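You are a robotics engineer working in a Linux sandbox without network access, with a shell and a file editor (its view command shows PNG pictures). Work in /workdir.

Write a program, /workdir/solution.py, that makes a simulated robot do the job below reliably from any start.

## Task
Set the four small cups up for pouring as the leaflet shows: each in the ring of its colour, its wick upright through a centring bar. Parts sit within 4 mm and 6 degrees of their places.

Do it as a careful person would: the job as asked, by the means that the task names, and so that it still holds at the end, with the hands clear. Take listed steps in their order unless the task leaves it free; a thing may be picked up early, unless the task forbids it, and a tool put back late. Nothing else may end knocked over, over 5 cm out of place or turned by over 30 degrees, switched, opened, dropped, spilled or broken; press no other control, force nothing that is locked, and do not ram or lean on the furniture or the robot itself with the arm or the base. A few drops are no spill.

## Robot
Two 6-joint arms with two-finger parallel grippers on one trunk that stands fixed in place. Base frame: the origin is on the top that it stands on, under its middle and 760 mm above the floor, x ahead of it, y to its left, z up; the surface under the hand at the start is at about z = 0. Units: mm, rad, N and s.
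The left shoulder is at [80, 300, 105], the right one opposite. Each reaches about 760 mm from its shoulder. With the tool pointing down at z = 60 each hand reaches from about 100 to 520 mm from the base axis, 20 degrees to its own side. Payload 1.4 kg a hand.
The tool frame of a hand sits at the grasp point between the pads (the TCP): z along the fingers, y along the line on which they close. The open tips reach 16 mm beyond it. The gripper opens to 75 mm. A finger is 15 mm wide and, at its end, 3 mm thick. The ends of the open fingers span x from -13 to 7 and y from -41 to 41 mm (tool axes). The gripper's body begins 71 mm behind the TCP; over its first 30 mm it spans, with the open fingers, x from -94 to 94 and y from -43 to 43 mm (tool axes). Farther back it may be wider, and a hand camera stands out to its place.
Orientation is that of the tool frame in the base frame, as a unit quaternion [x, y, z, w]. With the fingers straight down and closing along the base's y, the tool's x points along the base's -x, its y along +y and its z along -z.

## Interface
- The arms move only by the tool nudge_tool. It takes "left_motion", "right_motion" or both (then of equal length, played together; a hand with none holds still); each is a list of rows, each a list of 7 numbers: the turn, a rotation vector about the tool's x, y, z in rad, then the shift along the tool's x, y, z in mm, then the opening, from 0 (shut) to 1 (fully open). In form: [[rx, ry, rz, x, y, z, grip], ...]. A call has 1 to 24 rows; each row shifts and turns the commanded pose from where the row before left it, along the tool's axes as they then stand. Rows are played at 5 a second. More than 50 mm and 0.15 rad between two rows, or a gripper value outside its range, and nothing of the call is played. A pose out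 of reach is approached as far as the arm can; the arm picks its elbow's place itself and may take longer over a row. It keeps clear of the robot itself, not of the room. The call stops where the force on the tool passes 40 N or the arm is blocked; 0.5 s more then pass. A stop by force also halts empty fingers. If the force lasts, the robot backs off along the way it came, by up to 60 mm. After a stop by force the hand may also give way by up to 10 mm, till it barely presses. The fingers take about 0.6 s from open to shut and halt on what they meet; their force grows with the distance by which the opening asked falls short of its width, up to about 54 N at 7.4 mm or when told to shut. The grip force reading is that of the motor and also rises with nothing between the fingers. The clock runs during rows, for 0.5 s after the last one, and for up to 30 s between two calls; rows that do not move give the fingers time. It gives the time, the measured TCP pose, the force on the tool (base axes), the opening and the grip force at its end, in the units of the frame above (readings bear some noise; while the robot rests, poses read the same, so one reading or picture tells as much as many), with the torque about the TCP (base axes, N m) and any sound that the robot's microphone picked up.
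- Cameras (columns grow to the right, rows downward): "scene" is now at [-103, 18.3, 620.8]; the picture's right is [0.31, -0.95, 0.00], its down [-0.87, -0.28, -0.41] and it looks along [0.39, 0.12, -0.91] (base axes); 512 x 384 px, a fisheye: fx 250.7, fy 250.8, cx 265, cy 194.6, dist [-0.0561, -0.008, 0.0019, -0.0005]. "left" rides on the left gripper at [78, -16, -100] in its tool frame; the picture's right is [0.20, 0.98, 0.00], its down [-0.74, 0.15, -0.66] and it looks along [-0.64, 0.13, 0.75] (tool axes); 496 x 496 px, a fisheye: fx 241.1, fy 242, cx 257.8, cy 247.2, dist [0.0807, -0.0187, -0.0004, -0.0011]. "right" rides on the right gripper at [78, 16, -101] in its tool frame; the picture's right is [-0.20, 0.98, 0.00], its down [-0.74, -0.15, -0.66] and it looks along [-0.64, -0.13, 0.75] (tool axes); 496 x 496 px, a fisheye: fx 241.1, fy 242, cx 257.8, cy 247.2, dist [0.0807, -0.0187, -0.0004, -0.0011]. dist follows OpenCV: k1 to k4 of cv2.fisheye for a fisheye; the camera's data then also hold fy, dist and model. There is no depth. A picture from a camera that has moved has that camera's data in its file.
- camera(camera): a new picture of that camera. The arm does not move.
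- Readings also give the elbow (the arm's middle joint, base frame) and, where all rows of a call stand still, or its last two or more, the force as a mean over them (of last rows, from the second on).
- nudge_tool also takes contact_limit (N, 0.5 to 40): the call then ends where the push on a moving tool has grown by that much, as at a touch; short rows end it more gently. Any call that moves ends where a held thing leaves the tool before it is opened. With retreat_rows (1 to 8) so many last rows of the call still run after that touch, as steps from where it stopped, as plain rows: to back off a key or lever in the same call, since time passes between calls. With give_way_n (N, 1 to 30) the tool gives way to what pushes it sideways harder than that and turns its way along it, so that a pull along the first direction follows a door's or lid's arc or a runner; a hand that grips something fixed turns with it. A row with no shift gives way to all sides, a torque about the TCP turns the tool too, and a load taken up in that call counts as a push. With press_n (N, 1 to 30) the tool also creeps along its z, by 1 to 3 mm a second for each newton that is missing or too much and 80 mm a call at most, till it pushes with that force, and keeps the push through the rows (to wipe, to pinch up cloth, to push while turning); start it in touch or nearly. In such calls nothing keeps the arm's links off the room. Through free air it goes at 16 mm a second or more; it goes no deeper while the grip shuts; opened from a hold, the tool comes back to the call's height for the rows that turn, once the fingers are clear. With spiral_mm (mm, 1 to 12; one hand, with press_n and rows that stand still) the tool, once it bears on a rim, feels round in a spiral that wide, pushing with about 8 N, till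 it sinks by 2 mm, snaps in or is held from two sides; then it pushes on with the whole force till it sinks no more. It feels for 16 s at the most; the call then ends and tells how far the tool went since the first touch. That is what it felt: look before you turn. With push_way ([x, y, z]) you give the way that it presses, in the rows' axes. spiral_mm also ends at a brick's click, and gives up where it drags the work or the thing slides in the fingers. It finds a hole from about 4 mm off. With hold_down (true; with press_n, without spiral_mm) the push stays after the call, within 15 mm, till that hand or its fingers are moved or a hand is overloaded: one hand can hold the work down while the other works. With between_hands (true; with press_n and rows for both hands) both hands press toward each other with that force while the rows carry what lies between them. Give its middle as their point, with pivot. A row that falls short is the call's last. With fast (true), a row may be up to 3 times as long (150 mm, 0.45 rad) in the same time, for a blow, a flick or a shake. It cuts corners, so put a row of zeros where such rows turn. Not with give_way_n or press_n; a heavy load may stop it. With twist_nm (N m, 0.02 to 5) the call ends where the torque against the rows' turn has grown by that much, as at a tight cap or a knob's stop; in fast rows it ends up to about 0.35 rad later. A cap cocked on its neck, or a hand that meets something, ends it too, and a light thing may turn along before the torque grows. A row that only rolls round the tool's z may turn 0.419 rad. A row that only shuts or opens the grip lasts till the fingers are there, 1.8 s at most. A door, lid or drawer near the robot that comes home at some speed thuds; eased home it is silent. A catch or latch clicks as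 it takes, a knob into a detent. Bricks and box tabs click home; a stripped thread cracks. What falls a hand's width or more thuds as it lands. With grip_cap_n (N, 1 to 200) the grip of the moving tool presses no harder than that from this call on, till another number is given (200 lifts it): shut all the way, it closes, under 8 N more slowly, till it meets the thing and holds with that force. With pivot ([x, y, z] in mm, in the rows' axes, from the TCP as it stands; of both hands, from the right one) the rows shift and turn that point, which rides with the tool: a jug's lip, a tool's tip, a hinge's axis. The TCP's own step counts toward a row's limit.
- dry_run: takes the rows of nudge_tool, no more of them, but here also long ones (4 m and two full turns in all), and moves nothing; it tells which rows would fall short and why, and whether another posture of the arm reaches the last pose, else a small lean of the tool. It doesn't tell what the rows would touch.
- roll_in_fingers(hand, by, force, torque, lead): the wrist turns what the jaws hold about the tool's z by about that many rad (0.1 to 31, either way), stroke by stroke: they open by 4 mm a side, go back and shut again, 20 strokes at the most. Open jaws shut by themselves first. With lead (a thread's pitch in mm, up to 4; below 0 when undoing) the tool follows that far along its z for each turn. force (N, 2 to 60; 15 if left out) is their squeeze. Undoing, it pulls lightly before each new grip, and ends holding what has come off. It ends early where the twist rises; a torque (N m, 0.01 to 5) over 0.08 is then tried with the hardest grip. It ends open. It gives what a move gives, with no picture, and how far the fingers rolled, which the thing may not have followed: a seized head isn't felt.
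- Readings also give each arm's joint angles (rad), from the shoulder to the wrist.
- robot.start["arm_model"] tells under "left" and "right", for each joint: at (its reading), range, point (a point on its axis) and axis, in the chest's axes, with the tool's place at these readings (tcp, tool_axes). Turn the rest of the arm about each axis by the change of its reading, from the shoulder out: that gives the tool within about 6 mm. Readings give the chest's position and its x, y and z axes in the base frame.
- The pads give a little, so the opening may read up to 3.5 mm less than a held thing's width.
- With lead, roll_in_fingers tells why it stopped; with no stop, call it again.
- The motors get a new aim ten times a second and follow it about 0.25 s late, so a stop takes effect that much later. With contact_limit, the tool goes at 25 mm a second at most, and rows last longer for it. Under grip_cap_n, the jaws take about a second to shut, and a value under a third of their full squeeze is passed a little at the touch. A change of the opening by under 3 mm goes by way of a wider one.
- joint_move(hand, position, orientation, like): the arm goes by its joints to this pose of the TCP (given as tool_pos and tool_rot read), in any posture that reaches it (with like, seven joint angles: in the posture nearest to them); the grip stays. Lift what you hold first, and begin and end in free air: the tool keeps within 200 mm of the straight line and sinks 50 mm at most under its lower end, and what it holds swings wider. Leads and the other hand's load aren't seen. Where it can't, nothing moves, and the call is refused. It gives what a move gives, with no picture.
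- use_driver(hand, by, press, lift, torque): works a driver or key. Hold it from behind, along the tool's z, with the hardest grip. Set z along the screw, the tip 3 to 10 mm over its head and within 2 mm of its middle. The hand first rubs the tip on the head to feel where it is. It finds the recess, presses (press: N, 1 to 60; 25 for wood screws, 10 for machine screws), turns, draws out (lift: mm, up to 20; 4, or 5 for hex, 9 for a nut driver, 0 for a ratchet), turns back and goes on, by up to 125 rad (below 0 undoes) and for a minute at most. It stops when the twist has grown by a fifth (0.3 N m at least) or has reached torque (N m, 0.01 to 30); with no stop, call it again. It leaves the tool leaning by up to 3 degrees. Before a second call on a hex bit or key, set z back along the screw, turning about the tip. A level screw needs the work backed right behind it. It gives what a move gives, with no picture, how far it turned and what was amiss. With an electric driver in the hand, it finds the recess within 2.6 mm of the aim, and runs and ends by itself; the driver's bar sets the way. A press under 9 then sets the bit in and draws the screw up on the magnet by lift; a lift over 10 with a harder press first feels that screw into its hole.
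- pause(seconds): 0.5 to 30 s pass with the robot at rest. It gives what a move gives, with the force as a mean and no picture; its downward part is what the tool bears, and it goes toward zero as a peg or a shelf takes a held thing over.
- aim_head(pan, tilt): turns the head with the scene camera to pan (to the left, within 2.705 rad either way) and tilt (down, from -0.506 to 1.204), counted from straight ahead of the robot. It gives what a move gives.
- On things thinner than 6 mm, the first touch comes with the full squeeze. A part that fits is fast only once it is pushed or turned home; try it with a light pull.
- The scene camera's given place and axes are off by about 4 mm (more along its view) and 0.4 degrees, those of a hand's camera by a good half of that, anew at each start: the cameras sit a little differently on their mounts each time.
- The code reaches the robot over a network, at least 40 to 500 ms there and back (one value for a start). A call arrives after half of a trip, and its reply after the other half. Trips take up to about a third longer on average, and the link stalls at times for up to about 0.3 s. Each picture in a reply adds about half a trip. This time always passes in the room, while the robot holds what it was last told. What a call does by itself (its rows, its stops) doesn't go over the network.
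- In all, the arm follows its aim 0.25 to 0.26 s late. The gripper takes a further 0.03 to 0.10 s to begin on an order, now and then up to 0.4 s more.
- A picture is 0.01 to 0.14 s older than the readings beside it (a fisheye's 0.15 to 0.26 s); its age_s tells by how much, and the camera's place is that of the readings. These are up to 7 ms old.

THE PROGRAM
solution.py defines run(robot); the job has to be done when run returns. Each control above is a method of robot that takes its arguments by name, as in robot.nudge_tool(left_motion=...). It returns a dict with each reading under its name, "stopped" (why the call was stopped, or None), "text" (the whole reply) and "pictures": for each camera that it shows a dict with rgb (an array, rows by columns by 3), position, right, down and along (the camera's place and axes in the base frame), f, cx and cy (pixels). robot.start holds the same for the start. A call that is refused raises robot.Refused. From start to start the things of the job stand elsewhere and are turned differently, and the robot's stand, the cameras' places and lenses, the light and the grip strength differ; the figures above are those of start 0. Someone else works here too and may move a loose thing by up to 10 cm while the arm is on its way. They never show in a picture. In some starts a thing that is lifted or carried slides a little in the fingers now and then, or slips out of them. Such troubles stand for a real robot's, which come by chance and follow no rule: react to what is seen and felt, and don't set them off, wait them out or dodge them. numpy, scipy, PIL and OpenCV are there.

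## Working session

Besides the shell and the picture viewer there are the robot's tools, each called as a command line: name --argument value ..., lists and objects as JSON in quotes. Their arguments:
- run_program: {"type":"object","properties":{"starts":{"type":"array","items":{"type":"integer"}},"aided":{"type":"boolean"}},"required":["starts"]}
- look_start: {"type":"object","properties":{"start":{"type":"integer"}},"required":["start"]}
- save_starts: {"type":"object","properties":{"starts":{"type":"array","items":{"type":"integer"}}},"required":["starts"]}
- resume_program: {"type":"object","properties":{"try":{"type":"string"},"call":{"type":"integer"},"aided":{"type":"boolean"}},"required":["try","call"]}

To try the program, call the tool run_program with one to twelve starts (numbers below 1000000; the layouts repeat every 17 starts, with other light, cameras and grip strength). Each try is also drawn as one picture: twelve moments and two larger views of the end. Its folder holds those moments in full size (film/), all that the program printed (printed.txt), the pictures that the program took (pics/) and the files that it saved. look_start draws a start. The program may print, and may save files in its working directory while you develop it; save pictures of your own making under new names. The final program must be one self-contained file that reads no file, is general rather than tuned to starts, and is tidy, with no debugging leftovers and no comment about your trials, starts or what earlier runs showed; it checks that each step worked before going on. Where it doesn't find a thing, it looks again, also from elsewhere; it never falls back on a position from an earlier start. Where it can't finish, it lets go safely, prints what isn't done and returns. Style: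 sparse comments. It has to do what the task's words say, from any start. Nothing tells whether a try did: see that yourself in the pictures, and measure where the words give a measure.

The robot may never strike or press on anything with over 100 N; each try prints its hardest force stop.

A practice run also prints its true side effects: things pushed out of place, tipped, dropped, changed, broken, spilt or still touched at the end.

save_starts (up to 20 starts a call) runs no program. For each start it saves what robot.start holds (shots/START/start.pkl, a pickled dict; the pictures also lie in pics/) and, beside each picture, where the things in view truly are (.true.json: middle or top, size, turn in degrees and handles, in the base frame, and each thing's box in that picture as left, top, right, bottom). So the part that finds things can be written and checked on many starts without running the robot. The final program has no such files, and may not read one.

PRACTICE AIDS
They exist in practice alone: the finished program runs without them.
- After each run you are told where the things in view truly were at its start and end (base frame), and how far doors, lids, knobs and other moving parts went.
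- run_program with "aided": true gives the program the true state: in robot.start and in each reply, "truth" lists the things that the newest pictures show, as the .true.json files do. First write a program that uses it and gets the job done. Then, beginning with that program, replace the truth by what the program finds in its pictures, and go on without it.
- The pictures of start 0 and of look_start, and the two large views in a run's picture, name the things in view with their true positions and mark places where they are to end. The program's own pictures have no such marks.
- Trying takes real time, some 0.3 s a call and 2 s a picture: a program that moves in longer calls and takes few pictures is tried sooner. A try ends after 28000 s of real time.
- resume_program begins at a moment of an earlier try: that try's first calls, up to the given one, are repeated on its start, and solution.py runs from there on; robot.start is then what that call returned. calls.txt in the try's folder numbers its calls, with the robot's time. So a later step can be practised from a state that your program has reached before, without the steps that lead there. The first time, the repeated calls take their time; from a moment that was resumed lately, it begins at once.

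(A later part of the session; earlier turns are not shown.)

View /workdir/runs/016_start9/film.png

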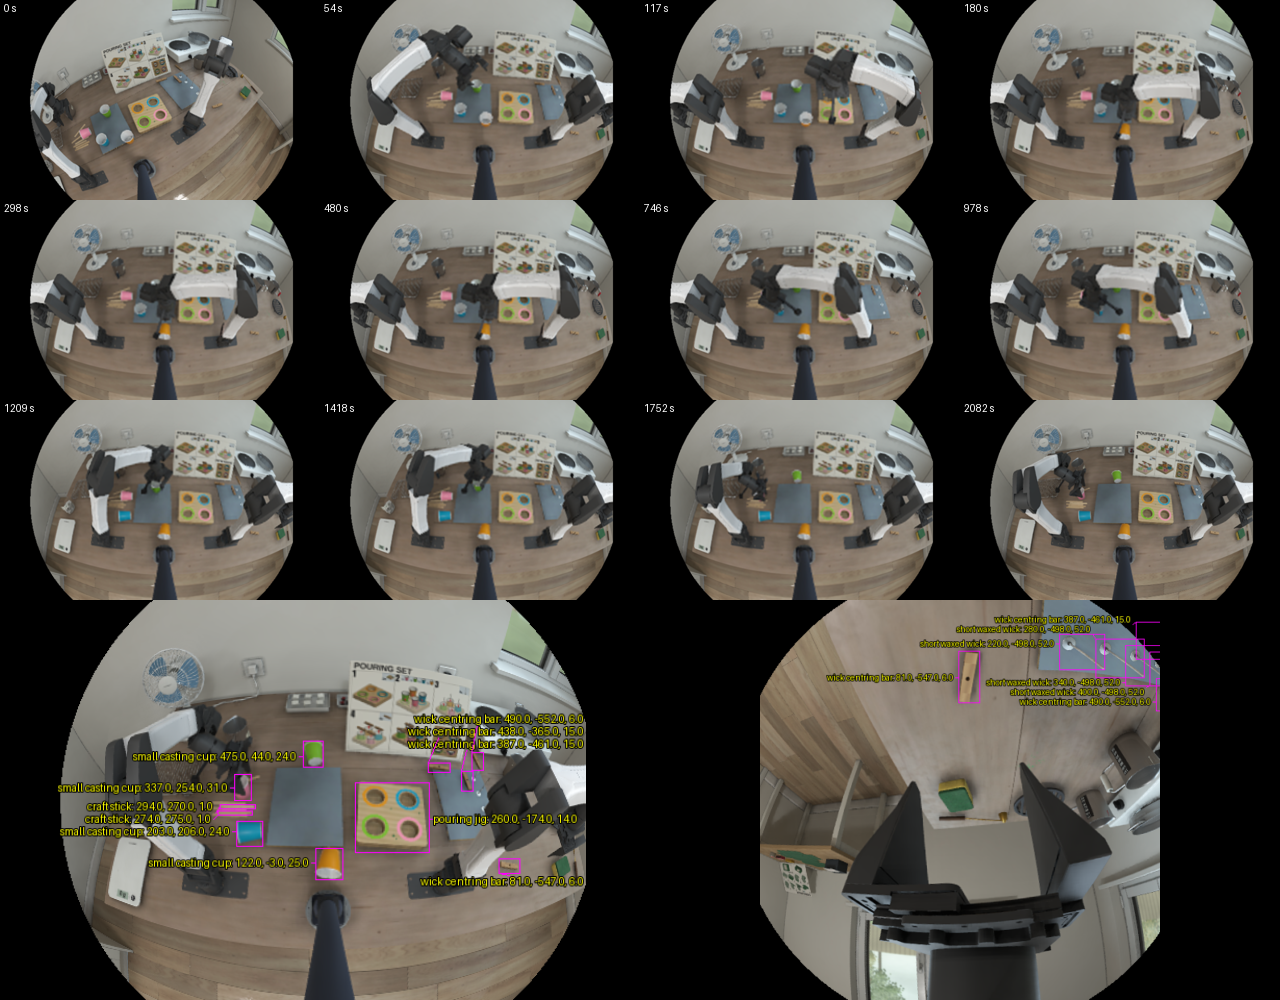

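```bash
cd /workdir && ls && wc -l src/*.py && cat src/c_things.py
```

```text
build.sh
dev
pics
runs
shots
solution.py
src
start0
  179 src/a_geom.py
  240 src/b_view.py
  263 src/c_things.py
  221 src/d_arm.py
   79 src/e_room.py
  197 src/f_world.py
   94 src/g_plan.py
  422 src/h_job.py
 1695 total
# ---------------------------------------------------------------- things

def grasps_at(point, pitches, contact, price):
    """Tool poses in a thing's frame that put a point of the tool on a point of the thing, and their prices."""
    return tool_pose(point, 0, pitches) @ shift(-np.asarray(contact, float)), np.full(len(pitches), price)


def joined(*tables):
    return tuple(map(np.concatenate, zip(*tables)))


class Thing:
    """A model: middle, hull, resting poses, a coarse score in a picture and edges for a fine fit.

    A loose thing also has grasps with prices, turns that leave it the same, openings before and after a grip,
    the grip's force, its place in a ring, the height to hover over that, the number and slant of the views that
    show it there, and stays: ways to let go of it, each with how it then lies.
    """
    rests = np.eye(4)[None]
    turns = turn(Z, np.arange(0, 360, 15))
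    spread = np.array([4, 4, 0, 8, 8, 10])
    sides, slant = 1, 42
    T, sure, ring, tries = None, False, None, 0

    @property
    def centre(self):
        return apply(self.T, self.middle)

    @property
    def outline(self):
        return apply(self.T, self.hull)

    def squared(self, T):
        """The pose of a leaning round thing, turned about its own axis until its y is level."""
        return T @ turn(Z, heading(T[2, :2])) if T[2, 2] < 0.995 and len(self.turns) > 2 else T

    def closed(self, tool):
        return 0

    def likelihood(self, T):
        up = T[..., 2, None, :3]
        return -0.06 * ramp(angle(up, self.rests[:, 2, :3]).min(-1), 0, 10)


def facing(T, view):
    """Round things turned about their own z so that x points toward the camera, and the camera in that frame."""
    eye = ((view.eye - T[:, :3, 3])[:, None] @ T[:, :3, :3])[:, 0]
    return T @ turn(Z, heading(eye)), np.c_[np.hypot(eye[:, 0], eye[:, 1]), np.zeros(len(eye)), eye[:, 2]]


class Jig(Thing):
    name, seed, middle, spread = "jig", "green", np.zeros(3), np.array([6, 6, 0, 0, 0, 5])
    rings = {colour: RING_STEP * np.array([*corner, 0]) for colour, corner in RINGS.items()}
    hull = box((-JIG_HALF, -JIG_HALF, -JIG_TOP), (JIG_HALF, JIG_HALF, 0), 64)
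    spots = rings["green"] + circle(24) * (RING_R - 4)

    def score(self, view, T):
        found = [view.probe(colour, apply(T, at + circle(12) * (RING_R - 4))) for colour, at in self.rings.items()]
        (inner, seen), (outer, also) = (view.probe("shade", apply(T, np.vstack([at + circle(10) * r for at in self.rings.values()])))
                                        for r in (POCKET_R - 3, POCKET_R + 5))
        pockets = (np.tanh(inner - outer) * seen * also).mean(-1)
        return 0.6 * np.mean([(value * seen).mean(-1) for value, seen in found], 0) + 0.5 * pockets

    def edges(self, eye):
        out, sides = circle(40), np.repeat([X, -X, Y, -Y], 12, 0)
        border = (JIG_HALF - 0.4) * (sides + np.cross(Z, sides) * np.tile(np.linspace(-0.85, 0.85, 12), 4)[:, None])
        groups = [(border - 0.4 * Z, np.cross(Z, sides), sides, None, 0.4)]
        for colour, at in self.rings.items():
            groups += [(at + out * RING_R, np.cross(Z, out), out if colour in ("orange", "green") else -out, "wood", 1.0),
                       (at + out * RIM_R - RIM_Z * Z, np.cross(Z, out), out, "shade", 0.3)]
        return groups


class Board(Thing):
    name, seed, middle, spread = "board", "slate", np.zeros(3), np.array([15, 15, 0, 0, 0, 8])
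    hull = box((*-BOARD_HALF, -BOARD_TOP), (*BOARD_HALF, 0), 70)
    spots = grid(np.linspace(-0.8, 0.8, 5), np.linspace(-0.8, 0.8, 5), [0]) * [*BOARD_HALF, 0]
    out = np.repeat([X, -X, Y, -Y], 14, 0)
    border = (out + np.cross(Z, out) * np.tile(np.linspace(-0.92, 0.92, 14), 4)[:, None]) * [*BOARD_HALF, 0]

    def score(self, view, T):
        inner, seen = view.probe("slate", apply(T, np.vstack([self.border[::2] - 7 * self.out[::2], self.spots])))
        outer, also = view.probe("slate", apply(T, self.border[::2] + 9 * self.out[::2]))
        return ((1.5 * inner - 0.5) * seen).mean(-1) - 0.7 * (outer * also).mean(-1)

    def edges(self, eye):
        return [(self.border, np.cross(Z, self.out), self.out, "slate", 1.0)]


class Cup(Thing):
    middle = CUP_H / 2 * Z
    taper = (CUP_MOUTH - CUP_FOOT) / CUP_H
    rests = turn(Y, [0, 0, 83, 83, 83, 180, 17, 57])
    hull = np.vstack([circle(20) * r + h * Z for r, h in
                      np.linspace((CUP_FOOT + 0.4, 0), (CUP_MOUTH + 0.4, CUP_H), 4)])
    spots = hull[20:60]
    bead = np.stack([np.roll(circle(24), k, 0) * r + h * Z for k in (0, 1) for r in (CUP_MOUTH - 1, CUP_MOUTH + 1)
                     for h in (CUP_H - 2, CUP_H)], 1)
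    grasps, prices = joined(*[grasps_at(height * Z, np.arange(-180, 180, 7.5), [-3, 0, 0], price)
                              for height, price in ((47, 0), (36, 0.4), (22, 1.5))])
    opening, parting, force = FULL, FULL, 4
    place, hover = -POCKET * Z, POCKET + 12
    stays = [(R, R) for R in (np.eye(4), *turn(Z, np.arange(0, 360, 45)) @ turn(Y, 83))]
    least_score, least_support = 0.25, 0.44

    def __init__(self, colour):
        self.colour = self.seed = colour
        self.name = colour + " cup"

    def closed(self, tool):
        """The cup is soft, so the fingers are never told to close much further than it takes to hold it."""
        return 2 * (CUP_FOOT + self.taper * apply(inv(self.T), tool[:3, 3])[2]) - 10.5

    def wall(self, degrees, height):
        out = spin(turn(Z, degrees), X)
        return out * (CUP_FOOT + self.taper * height)[..., None] + height[..., None] * Z, unit(out - self.taper * Z)

    def score(self, view, T):
        T, eye = facing(T, view)
        P, normal = self.wall(*grid([-70, -42, -14, 14, 42, 70], [5, 21, 38, 54]).T)
        tint, seen = view.probe(self.colour, apply(T, P))
        wall = np.maximum(dot(unit(eye[:, None] - P), normal), 0) * (tint - 0.45) * seen
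        above = eye[:, 2, None, None] > CUP_H / 2
        P = np.vstack([circle(8), circle(3) * 0.4]) * np.where(above, CUP_MOUTH - 4, CUP_FOOT - 4) + above * CUP_H * Z
        pale, seen = view.probe("pale", apply(T, P))
        end = np.abs(unit(eye[:, None] - P)[..., 2]) * (pale - 0.6) * seen
        return 2.5 * wall.mean(-1) + end.mean(-1) * np.where(above[:, 0, 0], 0.9, 0.5)

    def edges(self, eye):
        out = circle(44)
        along = np.cross(Z, out)
        limit = (CUP_FOOT + self.taper * eye[2]) / (np.hypot(*eye[:2]) + 1e-6)
        front = out @ unit(eye * [1, 1, 0]) > limit + 0.08
        back = out @ unit(eye * [1, 1, 0]) < limit - 0.08
        bead = out * CUP_MOUTH + (CUP_H - CUP_BEAD) * Z
        side = unit(np.cross(eye - bead, along))
        side *= np.sign(dot(side, out * np.sign(eye[2] - CUP_H) - front[:, None] * Z))[:, None]
        rim, foot = bead + CUP_BEAD * side, out * CUP_FOOT
        groups = [(rim[front], along[front], -side[front], self.colour, 1.0),
                  (foot[front], along[front], -Z, self.colour, 0.7)]
        if eye[2] > CUP_H:
            groups.append((rim[~front], along[~front], side[~front], None, 1.0))
        if eye[2] < 0:
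            groups.append((foot[back], along[back], out[back], None, 0.7))
        if abs(limit) < 0.8:
            P, normal = self.wall(*grid(heading(eye) + np.degrees(np.arccos(limit)) * np.array([-1, 1]),
                                        np.linspace(4, 50, 9)).T)
            groups.append((P, unit(Z + self.taper * normal), normal, self.colour, 1.0))
        return groups


class Wick(Thing):
    name, seed, middle = "wick", "thin", WICK_H / 2 * Z
    rests = turn(Y, [0, 0, 0, 95.7])
    spots = np.linspace(10, WICK_H, 20)[:, None] * Z
    hull = np.vstack([circle(12) * TAB_R, *[circle(3) * WICK_R + P for P in spots[::-2]]])
    grasps, prices = joined(grasps_at(73 * Z, np.arange(-30, 61, 5), [2, 0, 8], 0),
                            grasps_at(80 * Z, np.arange(-60, 61, 7.5), [2, 0, 11], 1),
                            grasps_at(28 * Z, np.r_[-80:-34:5, 35:81:5], [2, 0, 12.8], 1))
    opening, parting, force = 24, 20, 12
    sides, slant = 2, 62
    place, hover = (CUP_FLOOR - POCKET) * Z, CUP_H + 8
    stays = [(np.eye(4), np.eye(4))]
    least_score, least_support = 0.45, 0.45

    def score(self, view, T):
        T, eye = facing(T, view)
        stem = np.r_[np.linspace(12, WICK_H - 2, 12), WICK_H + 5, WICK_H + 9][:, None] * Z
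        gap = (WICK_R + 2.2 * np.linalg.norm(eye, axis=1) / view.focal[0])[:, None, None] * Y
        middle, seen = view.probe(view.rgb, apply(T, stem))
        sides = [view.probe(view.rgb, apply(T, stem + k * gap))[0] for k in (-1, 1)]
        line = (np.tanh(ridge(middle, *sides) / 0.16) - 0.15) * seen
        inner, seen = view.probe(view.rgb, apply(T, circle(8) * (TAB_R - 3)))
        outer = view.probe(view.rgb, apply(T, circle(8) * (TAB_R + 3)))[0]
        tab = np.tanh(np.linalg.norm(inner - outer, axis=-1) / (outer.mean(-1) + 25) / 0.2) * seen
        return 0.8 * line[:, :12].mean(-1) - 0.15 * line[:, 12:].mean(-1) + 0.35 * np.sort(tab)[:, :6].mean(-1)

    def edges(self, eye):
        across, out = unit(np.cross(eye, Z)), circle(24)
        return [(np.linspace(14, WICK_H - 3, 24)[:, None] * Z, Z, across, "ridge", 1.0),
                (WICK_H * Z[None] - unit(eye * [1, 1, 0]) * WICK_R / 2, across, Z, None, 3.0),
                (out * TAB_R + 0.3 * Z, np.cross(Z, out), out, None, 0.6)]


class Bar(Thing):
    name, seed, middle = "bar", "wood spots", np.array([0, 0, 6.0])
    rests = turn(X, [0, 0, 0, 0, 90, 180])
    spots = grid(np.linspace(-34, 34, 18), [-3, 3], [7])
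    profile = np.array([[-BAR_L, 0, BAR_H], [BAR_L, 0, BAR_H], [BAR_L, 0, BOSS_H], [BOSS_L, 0, BOSS_H],
                        [BOSS_L, 0, 0], [-BOSS_L, 0, 0], [-BOSS_L, 0, BOSS_H], [-BAR_L, 0, BOSS_H]])
    hull = np.vstack([grid(np.linspace(-BAR_L, BAR_L, 9), [-BAR_W, BAR_W], [BOSS_H, BAR_H]),
                      grid(np.linspace(-BOSS_L, BOSS_L, 7), [-BAR_W, BAR_W], [0])])
    turns = turn(Z, [0, 180])
    grasps, prices = joined(*[grasps_at([5 + 8.5 * np.tan(np.radians(pitch)) + aside, 0, 2], [pitch],
                                        [7 if pitch >= 0 else 5.5, 0, 16 if pitch >= 0 else 18], abs(aside) / 12)
                              for pitch in np.arange(-10, 46, 5) for aside in (0, -14, 12)])
    edgewise = grasps_at([-3, 0, 1], np.arange(0, 41, 8), [7, 0, 16], 0.5)
    grasps, prices = joined((grasps, prices), *[(shift(6 * Z) @ R @ G, price) for R, (G, price) in zip(
        turn(X, -90) @ turns, [edgewise] * 2)])
    opening, parting, force = 32, 25, 15
    place, hover = (CUP_H - POCKET - BOSS_H) * Z, WICK_H + CUP_FLOOR + BOSS_H - CUP_H + 9
    stays = [(R @ turn(X, tip), R) for R in turn(Z, np.arange(0, 360, 30)) for tip in (0, 33)]
    least_score, least_support = 0.5, 0.42

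    def score(self, view, T):
        eye = unit(((view.eye - apply(T, self.middle))[:, None] @ T[:, :3, :3]))
        across = unit(np.cross(eye, X))
        blur = 1.6 * np.linalg.norm(view.eye - T[:, :3, 3], axis=1)[:, None, None] / view.focal[0] + 0.5
        half = (np.abs(across) @ [0, BAR_W, 4.8])[..., None]
        axis = np.linspace(-32, 32, 8)[:, None] * X + 6.3 * Z
        ends = np.array([[-1], [1]]) * X
        stretch = blur / np.maximum(np.linalg.norm(eye[..., 1:], axis=-1, keepdims=True), 0.3) + 3 * np.abs(eye[..., :1])
        steps = []
        for P, out, gap in ((axis + across * half, across, blur), (axis - across * half, -across, blur),
                            (ends * BAR_L + 7 * Z, ends, stretch)):
            inner, seen = view.probe("wood", apply(T, P - gap * out))
            outer, also = view.probe("wood", apply(T, P + gap * out))
            steps.append((np.tanh(2 * (inner - outer)) * seen * also).mean(-1))
        face = np.where(eye[..., 2:] > 0, BAR_H, 0) * Z
        shade, seen = view.probe("shade", apply(T, face + np.array([0, -10, 10])[:, None] * X))
        hole = np.tanh(shade[:, 0] - shade[:, 1:].max(-1)) * seen.min(-1) * ramp(np.abs(eye[:, 0, 2]), 0.1, 0.4)
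        return 0.2 * (steps[0] + steps[1]) + 0.2 * np.minimum(steps[0], steps[1]) + 0.25 * steps[2] + 0.3 * hole

    def edges(self, eye):
        corners = self.profile
        runs = np.roll(corners, -1, 0) - corners
        normals = unit(np.cross(runs, Y))
        lines = [(corner + k * BAR_W * Y, run, normal, k * Y)
                 for corner, run, normal in zip(corners, runs, normals) for k in (-1, 1)]
        lines += [(corners[i] - BAR_W * Y, 2 * BAR_W * Y, normals[i], normals[i - 1]) for i in (0, 1, 2, 4, 5, 7)]
        rows = []
        for start, run, first, second in lines:
            count = int(np.ceil(np.linalg.norm(run) / 3.5))
            rows += [(start + run * (i + 0.5) / count, unit(run), first, second) for i in range(count)]
        P, along, first, second = np.swapaxes(rows, 0, 1)
        sight = unit(eye - P)
        way = np.abs(P + np.arange(2, 20, 2)[:, None, None] * sight - BAR_H * Z)
        sunk = (P + np.arange(2, 20, 2)[:, None, None] * sight)[..., 2] < BAR_H
        hidden = (sunk & (way[..., 1] < BAR_W) & (way[..., 0] < BAR_L)
                  & (way[..., 2] < np.where(way[..., 0] < BOSS_L, BAR_H, BAR_H - BOSS_H))).any(0)
        one, two = dot(sight, first), dot(sight, second)
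        outline = (one * two < 0) & ~hidden
        crease = (np.minimum(one, two) > 0.2) & ~hidden
        out = circle(14)
        groups = [(P[outline], along[outline], (first + second)[outline], cue, weight) for cue, weight in (("wood", 0.3), (None, 0.7))]
        groups.append((P[crease], along[crease], first[crease], None, 0.3))
        if abs(unit(eye - self.middle)[2]) > 0.25:
            hole = out * HOLE_R + BAR_H * Z if eye[2] > 0 else out * FUNNEL_R
            groups.append((hole, np.cross(Z, out), out, "shade", 0.8))
        return groups


class Fingers(Thing):
    """The outer edges and ends of the open fingers, by which a camera's place on its hand is found."""
    middle = np.zeros(3)
    edge = np.linspace([8.4, 38.6, 13], [8.4, 43.2, -12], 12)
    end = np.array([[5.6, 39.0, 16]])

    def edges(self, eye):
        along = unit(self.edge[-1] - self.edge[0])
        return [group for k in (1, -1) for group in (
            (self.edge * [1, k, 1], along * [1, k, 1], k * Y, "shade", 1.0),
            (self.end * [1, k, 1], Y, Z, "shade", 4.0))]
```

```bash
cd /workdir && cat src/h_job.py
```

```text
# ---------------------------------------------------------------- the job

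AHEAD = np.array([250.0, 0, 0])
HIGH, CRUISE = 50, 110


def apart(A, B):
    """How far two poses differ, in mm at the hand's size."""
    return np.linalg.norm((A - B)[:3] * [60, 60, 60, 1])


class Job:
    def __init__(self, robot):
        self.robot = robot
        self.arms = left, right = [Arm(robot, hand) for hand in HANDS]
        left.other, right.other = right, left
        self.world = World([arm.chain.base for arm in self.arms])
        self.head_error = np.eye(4)
        self.busy = left
        self.planner = self.seat = self.taken = None

    # ------------------------------------------------------------ moving

    def travel(self, arm, target, height=0, opening=None):
        """Takes the hand up, across and down to a height above a tool pose, as low as is safe."""
        if arm is not self.busy:
            self.park()
            self.busy = arm
        held = self.world.held
        down = arm.rise(target, np.r_[np.linspace(0, height, 6), height + np.arange(10, 240, 10)])
        if not len(down):
            raise Setback(f"out of the {arm.hand} arm's reach")
        down = down[min(5, len(down) - 1):]
        now, goal = arm.tool, arm.chain.forward(down[0])
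        if apart(shift((now - goal)[2, 3] * Z) @ goal, now) < 25:
            return arm.move((arm.line(goal), 18), opening=opening)
        up = np.vstack([arm.joints, arm.rise(now, np.arange(10, 240, 10))])
        room = room_for(arm, self.world)
        points = np.vstack(hand_parts(arm.hand, opening or arm.width))[::2]
        if held:
            points = np.vstack([points, apply(self.seat, held.hull)])
        t, levels = np.linspace(0, 1, 25)[:, None], np.arange(min(now[2, 3], goal[2, 3], 280), 290, 10)

        def route(level, tuck, bow):
            i, j = (int(np.clip((level - T[2, 3]) / 10, 0, len(q) - 1)) for T, q in ((now, up), (goal, down)))
            across = up[i] + t * (down[j] - up[i])
            across += np.sin(np.pi * t) * (tuck * (arm.home - across) * (np.arange(6) > 0) + bow)
            T = arm.chain.forward(across)
            P = apply(T, points)
            lack = (np.maximum(lookup(room.far, P) + 16, 0 if held else CRUISE) - P[..., 2]).max()
            clash = (lookup(room.near, P) - P[..., 2]).max() > 0 or arm.solve(T[2:-2])[1].min() < -0.06
            detour = (i + j) / 10 + 2 * tuck + 3 * np.linalg.norm(bow)
            return clash, detour + 0.3 * np.clip(lack, 0, 60) + 100 * room.intrusion(P).mean(), i, j, across

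        routes = [route(level, tuck, np.zeros(6)) for level in levels for tuck in (0, 0.4, 0.8)]
        if all(clash or cost > 12 for clash, cost, *_ in routes):
            rng = self.world.rng
            routes += [route(rng.choice(levels), rng.random(), bow) for bow in rng.normal(size=(150, 6)) * 0.35]
        clash, _, i, j, across = min(routes, key=lambda route: route[:2])
        if clash:
            raise Setback(f"no free way for the {arm.hand} arm")
        speed = 30 if held else 42
        legs = [(up[1:i + 1], 25)] * (i > 0) + [(across, speed)] + [(down[j::-1], 22)] * (j > 0)
        arm.move(*legs, opening=opening)

    def park(self):
        home = self.busy.chain.forward(self.busy.home)
        if apart(self.busy.tool, home) > 40:
            self.travel(self.busy, home, opening=FULL)

    def withdraw(self, arm, height, more=0):
        """Draws the hand off what is between the fingers, then lifts it some more."""
        T = arm.tool
        off = arm.rise(T, np.linspace(0, height, 7)[1:], way_up(T))
        if len(off):
            further = arm.rise(arm.chain.forward(off[-1]), np.arange(10, more + 1, 10)) if more else []
            arm.move((off, 11), *[(further, 22)] * (len(further) > 0))

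    def approach(self, plan, lift, look, replan, opening=None):
        """Hovers high and then low over a planned pose, planning anew after each look, until the plan is steady."""
        height = HIGH
        for _ in range(7):
            if plan.cost == np.inf:
                break
            self.travel(plan.arm, plan.tool, lift(plan) + height, opening)
            look(plan)
            before, plan = plan, replan(plan)
            change = apart(plan.tool, before.tool) if plan.cost < np.inf and plan.arm is before.arm else np.inf
            if change < 8 and not height:
                return plan
            height = 0 if change < 25 else HIGH
        raise Setback("the hand finds no way in")

    # ------------------------------------------------------------ looking

    def overview(self):
        picture = self.robot.camera(camera="scene")["pictures"]["scene"]
        T = from_axes([picture[axis] for axis in ("right", "down", "along")], picture["position"])
        return View(picture, self.head_error @ T).without([P for arm in self.arms for P in arm.outline(arm.joints)])

    def viewpoints(self, arm, targets, farthest, past=(55, 0, 16), slant=55):
        """Joint angles of safe poses from which the hand's camera sees the targets, past a point of the tool."""
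        rng, count = self.world.rng, len(targets)
        yaw, pitch, roll = rng.uniform([-70, -5, -60], [70, 60, 60], (count, 3)).T
        sight = arm.mount[:3, 3] + rng.uniform(210, farthest, (count, 1)) * unit(past - arm.mount[:3, 3])
        tools = tool_pose(targets, heading(targets - arm.chain.base) + yaw, pitch, roll) @ shift(-sight)
        q, margin = arm.solve(tools)
        q, tools = q[margin > 0.1], tools[margin > 0.1]
        room, P = room_for(arm, self.world), apply(tools, np.vstack(hand_parts(arm.hand, FULL))[::2])
        safe = (P[..., 2] > np.maximum(lookup(room.far, P) + 30, CRUISE + 15)).all(1) & (room.intrusion(P) == 0)
        safe &= angle(spin(tools, sight[0] - arm.mount[:3, 3]), -Z) < slant
        return q[safe & (np.linalg.norm((tools[:, :3, 3] - arm.chain.base)[:, :2], axis=1) > 190)]

    def survey(self):
        """Finds the jig, the boards, the cups and the clutter from above."""
        world = self.world
        for arm in self.arms:
            up = arm.rise(arm.tool, np.linspace(10, 90, 9))
            arm.move((up, 20), (arm.home, 42))
        for pan, tilt in ((0, 1.0), (0.35, 1.15), (-0.35, 0.9)):
            self.robot.aim_head(pan=pan, tilt=tilt)
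            view = self.overview()
            for T, score in world.candidates(world.jig, view, AHEAD, 450)[:1]:
                if score > 0.3:
                    world.jig.T = fit_one(world.jig, [view], T, np.array([8, 8, 0.5, 0.2, 0.2, 4])).T
            if world.jig.T is not None:
                break
        else:
            raise Setback("the jig is nowhere to be seen")
        for board in (Board(), Board()):
            rest = view.without([thing.outline for thing in world.known()])
            for T, score in world.candidates(board, rest, AHEAD, 520)[:1]:
                board.T = fit_one(board, [rest], T, np.array([8, 8, 0.01, 0.01, 0.01, 3])).T
                world.boards += [board] * bool(score > 0.25)
        world.map_clutter(view)
        for cup in world.cups:
            world.search(cup, view.without([world.jig.outline]), AHEAD, 700)
        world.map_clutter(view)
        return view

    def calibrate(self):
        """Shows the jig to each hand's camera in unlike postures, and from that corrects the arms' readings."""
        world, shots = self.world, []
        for arm in self.arms:
            options = self.viewpoints(arm, np.tile(world.jig.centre, (2500, 1)), 400)
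            if not len(options):
                raise Setback(f"the {arm.hand} hand has no view of the jig")
            chosen = [options[np.argmin(np.abs(options - np.median(options, 0)).sum(1))]]
            views, shots = [], shots + [[]]
            while len(shots[-1]) < 7 and len(views) < 12:
                self.travel(arm, arm.chain.forward(chosen[-1]))
                whole, view = arm.look()
                views.append(whole.seen_from(MOUNTS[arm.hand]))
                x = world.rng.normal(size=(3000, 6)) * [22, 22, 10, 2, 2, 4]
                T = about(world.jig.centre, pose(np.radians(x[:, 3:]), x[:, :3])) @ world.jig.T
                T = climb(world.jig, [view], T, np.array([5, 5, 5, 2, 2, 2]), world.rng, keep=20)[0][0]
                fit = fit_one(world.jig, [view], T, np.array([30, 30, 30, 10, 10, 10]))
                if fit.support > 0.45 and fit.seen > 0.45:
                    shots[-1].append((arm.reading, arm.command, inv(view.T) @ fit.T, whitening(fit, view.eye)))
                unlike = np.linalg.norm((options[:, None] - chosen) * [1, 1.3, 1.3, 1.3, 1, 0.5], axis=-1)
                chosen.append(options[np.argmax(unlike.min(1))])
            if len(shots[-1]) < 3:
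                raise Setback(f"the {arm.hand} hand's camera does not find the jig")
            fit = fit_one(Fingers(), views, np.eye(4), np.array([2, 2, 2, 0.01, 0.01, 0.01]), reaches=(10, 10, 8, 6, 4, 3, 2, 2))
            if fit.support > 0.4:
                arm.mount = inv(fit.T) @ arm.mount
        self.head_error = calibrate(self.arms, shots, world.jig.T) @ inv(world.jig.T)
        for thing in world.known():
            thing.T = self.head_error @ thing.T

    def likely_place(self, thing):
        """Where a thing was last seen; else the board where its like stand, or the one that the cups leave free."""
        world = self.world
        if thing.T is not None:
            return thing.centre
        cups = np.mean([cup.centre for cup in world.cups if cup.sure] or [AHEAD], 0)
        boards = sorted((board.centre for board in world.boards), key=lambda at: np.linalg.norm(at - cups)) or [AHEAD]
        return boards[0 if thing in world.cups else -1]

    def explore(self, wanted, looks=10):
        """Looks for things with the hands' cameras, each time where most is left to be seen."""
        world = self.world
        points = grid(np.arange(-20, 561, 40), np.arange(-680, 681, 40), [20])
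        unseen = 1 - 0.9 * (lookup(world.clutter, points) > 100)
        for _ in range(looks):
            missing = [thing for thing in wanted if not thing.sure]
            if not missing:
                return
            interest = unseen * sum(np.exp(-np.linalg.norm(points - self.likely_place(thing), axis=1) / 100) for thing in missing)
            options = []
            for arm in self.arms:
                for q in self.viewpoints(arm, world.rng.choice(points, 700, p=interest / interest.sum()), 320):
                    c = apply(inv(arm.chain.forward(q)), points) - arm.mount[:3, 3]
                    sight = (ramp(-np.linalg.norm(c, axis=1), -480, -270) * (np.abs(c[:, 1]) < 0.9 * c[:, 2])
                             * (np.abs(c[:, 0] + 0.17 * c[:, 2]) < 0.3 * c[:, 2]))
                    options.append((sight @ interest * (1 if arm is self.busy else 0.8), arm, q, sight))
            _, arm, q, sight = max(options, key=lambda option: option[0])
            unseen = unseen * (1 - 0.9 * sight)
            self.travel(arm, arm.chain.forward(q), opening=FULL)
            view = arm.look()[1]
            world.refresh(view)
            absent = set()
            for thing in missing:
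                if thing.seed not in absent and not world.search(thing, view, view.eye, 450):
                    absent.add(thing.seed)

    def go_round(self, thing, eyes):
        """Takes a hand to where its camera sees a thing on the jig freely, and from a new side."""
        target, options = thing.centre * [1, 1, 0] + (thing.outline[:, 2].max() - 12) * Z, []
        for arm in self.arms:
            q = self.viewpoints(arm, np.tile(target, (2500, 1)), 300, (45 if thing.slant < 50 else 5, 0, 16), 70)
            ways = apply(arm.chain.forward(q), arm.mount[:3, 3]) - target
            P = target + unit(ways)[:, None] * np.arange(45, 200, 8)[:, None]
            costs = (np.abs(angle(ways, Z) - thing.slant) / 7 + np.linalg.norm(ways, axis=1) / 100 + 1.2 * (arm is not self.busy)
                     + 3 * (lookup(room_for(arm, self.world).near, P) > P[..., 2]).any(1))
            for age, eye in enumerate(eyes[::-1]):
                costs += 3 * 0.5 ** age * np.cos(np.radians(heading(ways) - heading(eye - target))) ** 2
            options += [(cost, arm, joints) for cost, joints in zip(costs, q)]
        if options:
            _, arm, q = min(options, key=lambda option: option[0])
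            self.travel(arm, arm.chain.forward(q), opening=FULL)

    def confirm(self, rings, here=True):
        """Looks from side after side until things are seen in their rings; says whether all are."""
        world, views, eyes = self.world, [], []
        for _ in range(2 + len(rings) * next(iter(rings)).sides):
            if eyes or not here:
                self.go_round(next(iter(rings)), eyes)
            view, before = self.busy.look()[1], world.jig.T
            eyes.append(view.eye)
            if world.track_jig(view):
                views = [old.seen_from(world.jig.T @ inv(before) @ old.T) for old in views[-3:]] + [view]
                rings = {thing: ring for thing, ring in rings.items() if not world.judge(thing, ring, views)}
            if not rings:
                return True
        return False

    def find(self, thing, view):
        """Updates a thing from a close view, searching round about if it is not where it was."""
        world = self.world
        if world.on_jig(thing):
            world.track_jig(view)
        if not world.in_cup(thing) and not world.track(thing, view):
            thing.sure = False
            if not world.search(thing, view, thing.centre, 140):
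                raise Setback(f"the {thing.name} is not where it was")

    def feel(self, arm, whole):
        """Updates how the held thing sits in the fingers."""
        world, thing = self.world, self.world.held
        if not arm.holds:
            raise Setback(f"the {thing.name} has left the fingers")
        view = whole.seen_from(arm.mount).without(hand_parts(arm.hand, arm.width)[:4], 1)
        if thing in world.cups:
            view = view.narrowed(np.clip((arm.width + 3) / (2 * CUP_MOUTH), 0.7, 1))
        slack = np.array([2, 0.5, 2, 1.5, 3, 1.5])
        fit = fit_one(thing, [view], self.taken, slack, pivot=8 * Z)
        x = world.rng.normal(size=(2000, 6)) * [6, 0.4, 6, 1.5, 15, 1.5]
        T = about(4 * Z, pose(np.radians(x[:, 3:]), x[:, :3])) @ self.taken
        T = climb(thing, [view], T, np.array([2, 0.1, 2, 0.5, 4, 0.5]), world.rng, keep=12, rounds=6)[0]
        slid = max((fit_one(thing, [view], guess, slack, pivot=8 * Z) for guess in T[::4]), key=lambda fit: fit.support)
        if slid.support > max(fit.support + 0.15, thing.least_support):
            fit, self.taken = slid, slid.T
        if fit.support > 0.7 * thing.least_support:
            self.seat = fit.T

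    # ------------------------------------------------------------ handling

    def fetch(self, planner, plan):
        """Takes a thing and lifts it."""
        world, thing = self.world, planner.thing

        def lift(plan):
            return max(thing.outline[:, 2].max() - plan.tool[2, 3] + 26, 28)

        def look(plan):
            view = plan.arm.look()[1]
            self.find(thing, view)
            world.refresh(view, thing)

        plan = self.approach(plan, lift, look, planner.pick, FULL)
        arm, way = plan.arm, way_up(plan.tool)
        over = arm.chain.forward(arm.rise(plan.tool, np.linspace(0, lift(plan), 6), way)[-1])
        arm.move((arm.line(over), 10), opening=thing.opening)
        arm.aim(over, 8 * Z, 1.5)
        arm.move((arm.rise(plan.tool, np.linspace(0, lift(plan), 6), way)[::-1], 9))
        arm.aim(plan.tool, 8 * Z, 1.3)
        thing.ring = None
        arm.grip(*[thing.closed(plan.tool)] * 7, grip_cap_n=thing.force)
        if not arm.holds:
            arm.grip(thing.opening)
            thing.sure = False
            raise Setback(f"the fingers missed the {thing.name}")
        self.seat = inv(arm.tool) @ thing.T
        self.seat = self.taken = shift(-apply(self.seat, apply(inv(thing.T) @ plan.tool, 8 * Z))[1] * Y) @ self.seat
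        world.held, self.planner = thing, planner
        self.withdraw(arm, lift(plan) if thing.outline[:, 2].min() < world.floor + BOARD_TOP + 6 else 30)

    def deliver(self):
        """Takes the held thing to its ring or to a stay, lets go and checks how it ended."""
        world, arm, planner, thing = self.world, self.busy, self.planner, self.world.held
        wicks = [other for other in world.seated(planner.ring) if other in world.wicks and planner.ring and thing in world.bars]

        def lift(plan):
            return thing.hover if plan.final else 28

        def look(plan):
            whole, view = arm.look()
            self.feel(arm, whole)
            view = view.without([apply(arm.tool @ self.seat, thing.hull)], 3)
            if plan.final and not world.track_jig(view):
                raise Setback("the jig is not where it was")
            world.refresh(view)

        self.feel(arm, arm.look()[0])
        plan = self.approach(planner.put(arm, self.seat), lift, look, lambda like: planner.put(arm, self.seat, like))
        foot = self.seat[:3, 3]
        aside = np.zeros(3)
        for wick in wicks * plan.final:
            aside = (apply(wick.T, WICK_H * Z) - plan.outcome[:3, 3]) * [1, 1, 0]
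        heights = np.linspace(0, lift(plan), 9)
        path = arm.rise(plan.tool, heights, way_up(plan.tool) if not plan.final else Z, foot, aside * ramp(heights, -4, 14)[:, None])
        arm.aim(arm.chain.forward(path[-1]), foot, 1.0)
        arm.move((path[::-1], 7))
        arm.aim(arm.chain.forward(path[0]), foot, 1.2)
        arm.grip(thing.parting, thing.parting)
        thing.T, world.held = plan.outcome, None
        self.withdraw(arm, max(thing.outline[:, 2].max() - arm.tool[2, 3] + 26, 28), 30)
        arm.grip(FULL)
        if plan.final:
            self.confirm({thing: planner.ring})
        else:
            self.find(thing, arm.look()[1])

    def recover(self):
        """Frees the busy hand after a setback; what it can't deliver it sets down."""
        arm, thing = self.busy, self.world.held
        if thing:
            there = arm.holds
            thing.T, thing.tries = arm.tool @ self.seat, thing.tries + 1
            if there and thing.tries % 3:
                return self.withdraw(arm, 25)
            drop = (thing.T - self.world.settler(thing)(thing.T))[2, 3]
            if there and drop > 2:
                arm.move((arm.line(shift(-drop * Z) @ arm.tool), 8))
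            thing.T, thing.sure, self.world.held = shift(-drop * Z) @ thing.T, False, None
            arm.grip(thing.opening, thing.opening)
        self.withdraw(arm, 40)

    # ------------------------------------------------------------ order of work

    def next_moves(self):
        """The things to move next with their rings, best first; no ring means: out of the way."""
        world = self.world
        for k, stage in enumerate(world.stages):
            free = [thing for thing in stage if not thing.ring]
            rings = [ring for ring in RINGS if not any(thing.ring == ring for thing in stage)]
            if not rings:
                continue
            self.explore(free)
            free, moves = [thing for thing in free if thing.sure], []
            for ring in rings:
                at = apply(world.jig.T, world.jig.rings[ring])
                blocking = {thing for thing in world.known() if thing.sure and (
                    any(thing in later for later in world.stages[k + 1:]) if thing.ring == ring else
                    not thing.ring and np.linalg.norm((thing.outline - at)[:, :2], axis=1).min() < CUP_MOUTH)}
                far = np.linalg.norm(at - np.mean([thing.centre for thing in free] or [at], 0))
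                moves += [((thing.tries // 3, not blocking, -far, np.linalg.norm(thing.centre - at)), thing, ring)
                          for thing in free if blocking <= {thing} and getattr(thing, "colour", ring) == ring]
                moves += [((thing.tries // 3, 2, -thing.centre[2], 0), thing, None) for thing in blocking]
            if not moves:
                raise Setback("not found: " + ", ".join(thing.name for thing in stage if not thing.sure))
            return [move[1:] for move in sorted(moves, key=lambda move: move[0])]
        return []

    def step(self):
        """Does the next move; says whether there was one."""
        if not self.world.held:
            moves = self.next_moves()
            if not moves:
                return False
            for thing, ring in moves:
                if ring and self.world.off_place(thing, ring) < 25 and (self.confirm({thing: ring}, False) or not thing.sure):
                    return True
                planner = Planner(self.world, self.arms, thing, ring)
                plan = planner.pick()
                if plan.cost < np.inf:
                    break
            else:
                raise Setback("no way to take the " + moves[0][0].name)
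            thing.tries += 1
            self.fetch(planner, plan)
        self.deliver()
        return True

    def work(self):
        view = self.survey()
        self.calibrate()
        self.explore(self.world.loose)
        self.world.map_clutter(view.seen_from(self.head_error @ view.T))
        setbacks = 0
        for _ in range(60):
            try:
                if not self.step():
                    return
            except Setback as setback:
                print(setback)
                setbacks += 1
                self.recover()
                if setbacks > 12:
                    return


def run(robot):
    job = Job(robot)
    try:
        job.work()
        job.park()
    except (Setback, robot.Refused) as setback:
        print(setback)
    undone = [thing.name for thing in job.world.loose if not thing.ring]
    print("not in place: " + ", ".join(undone) if undone else "all cups, wicks and bars are in place")
```

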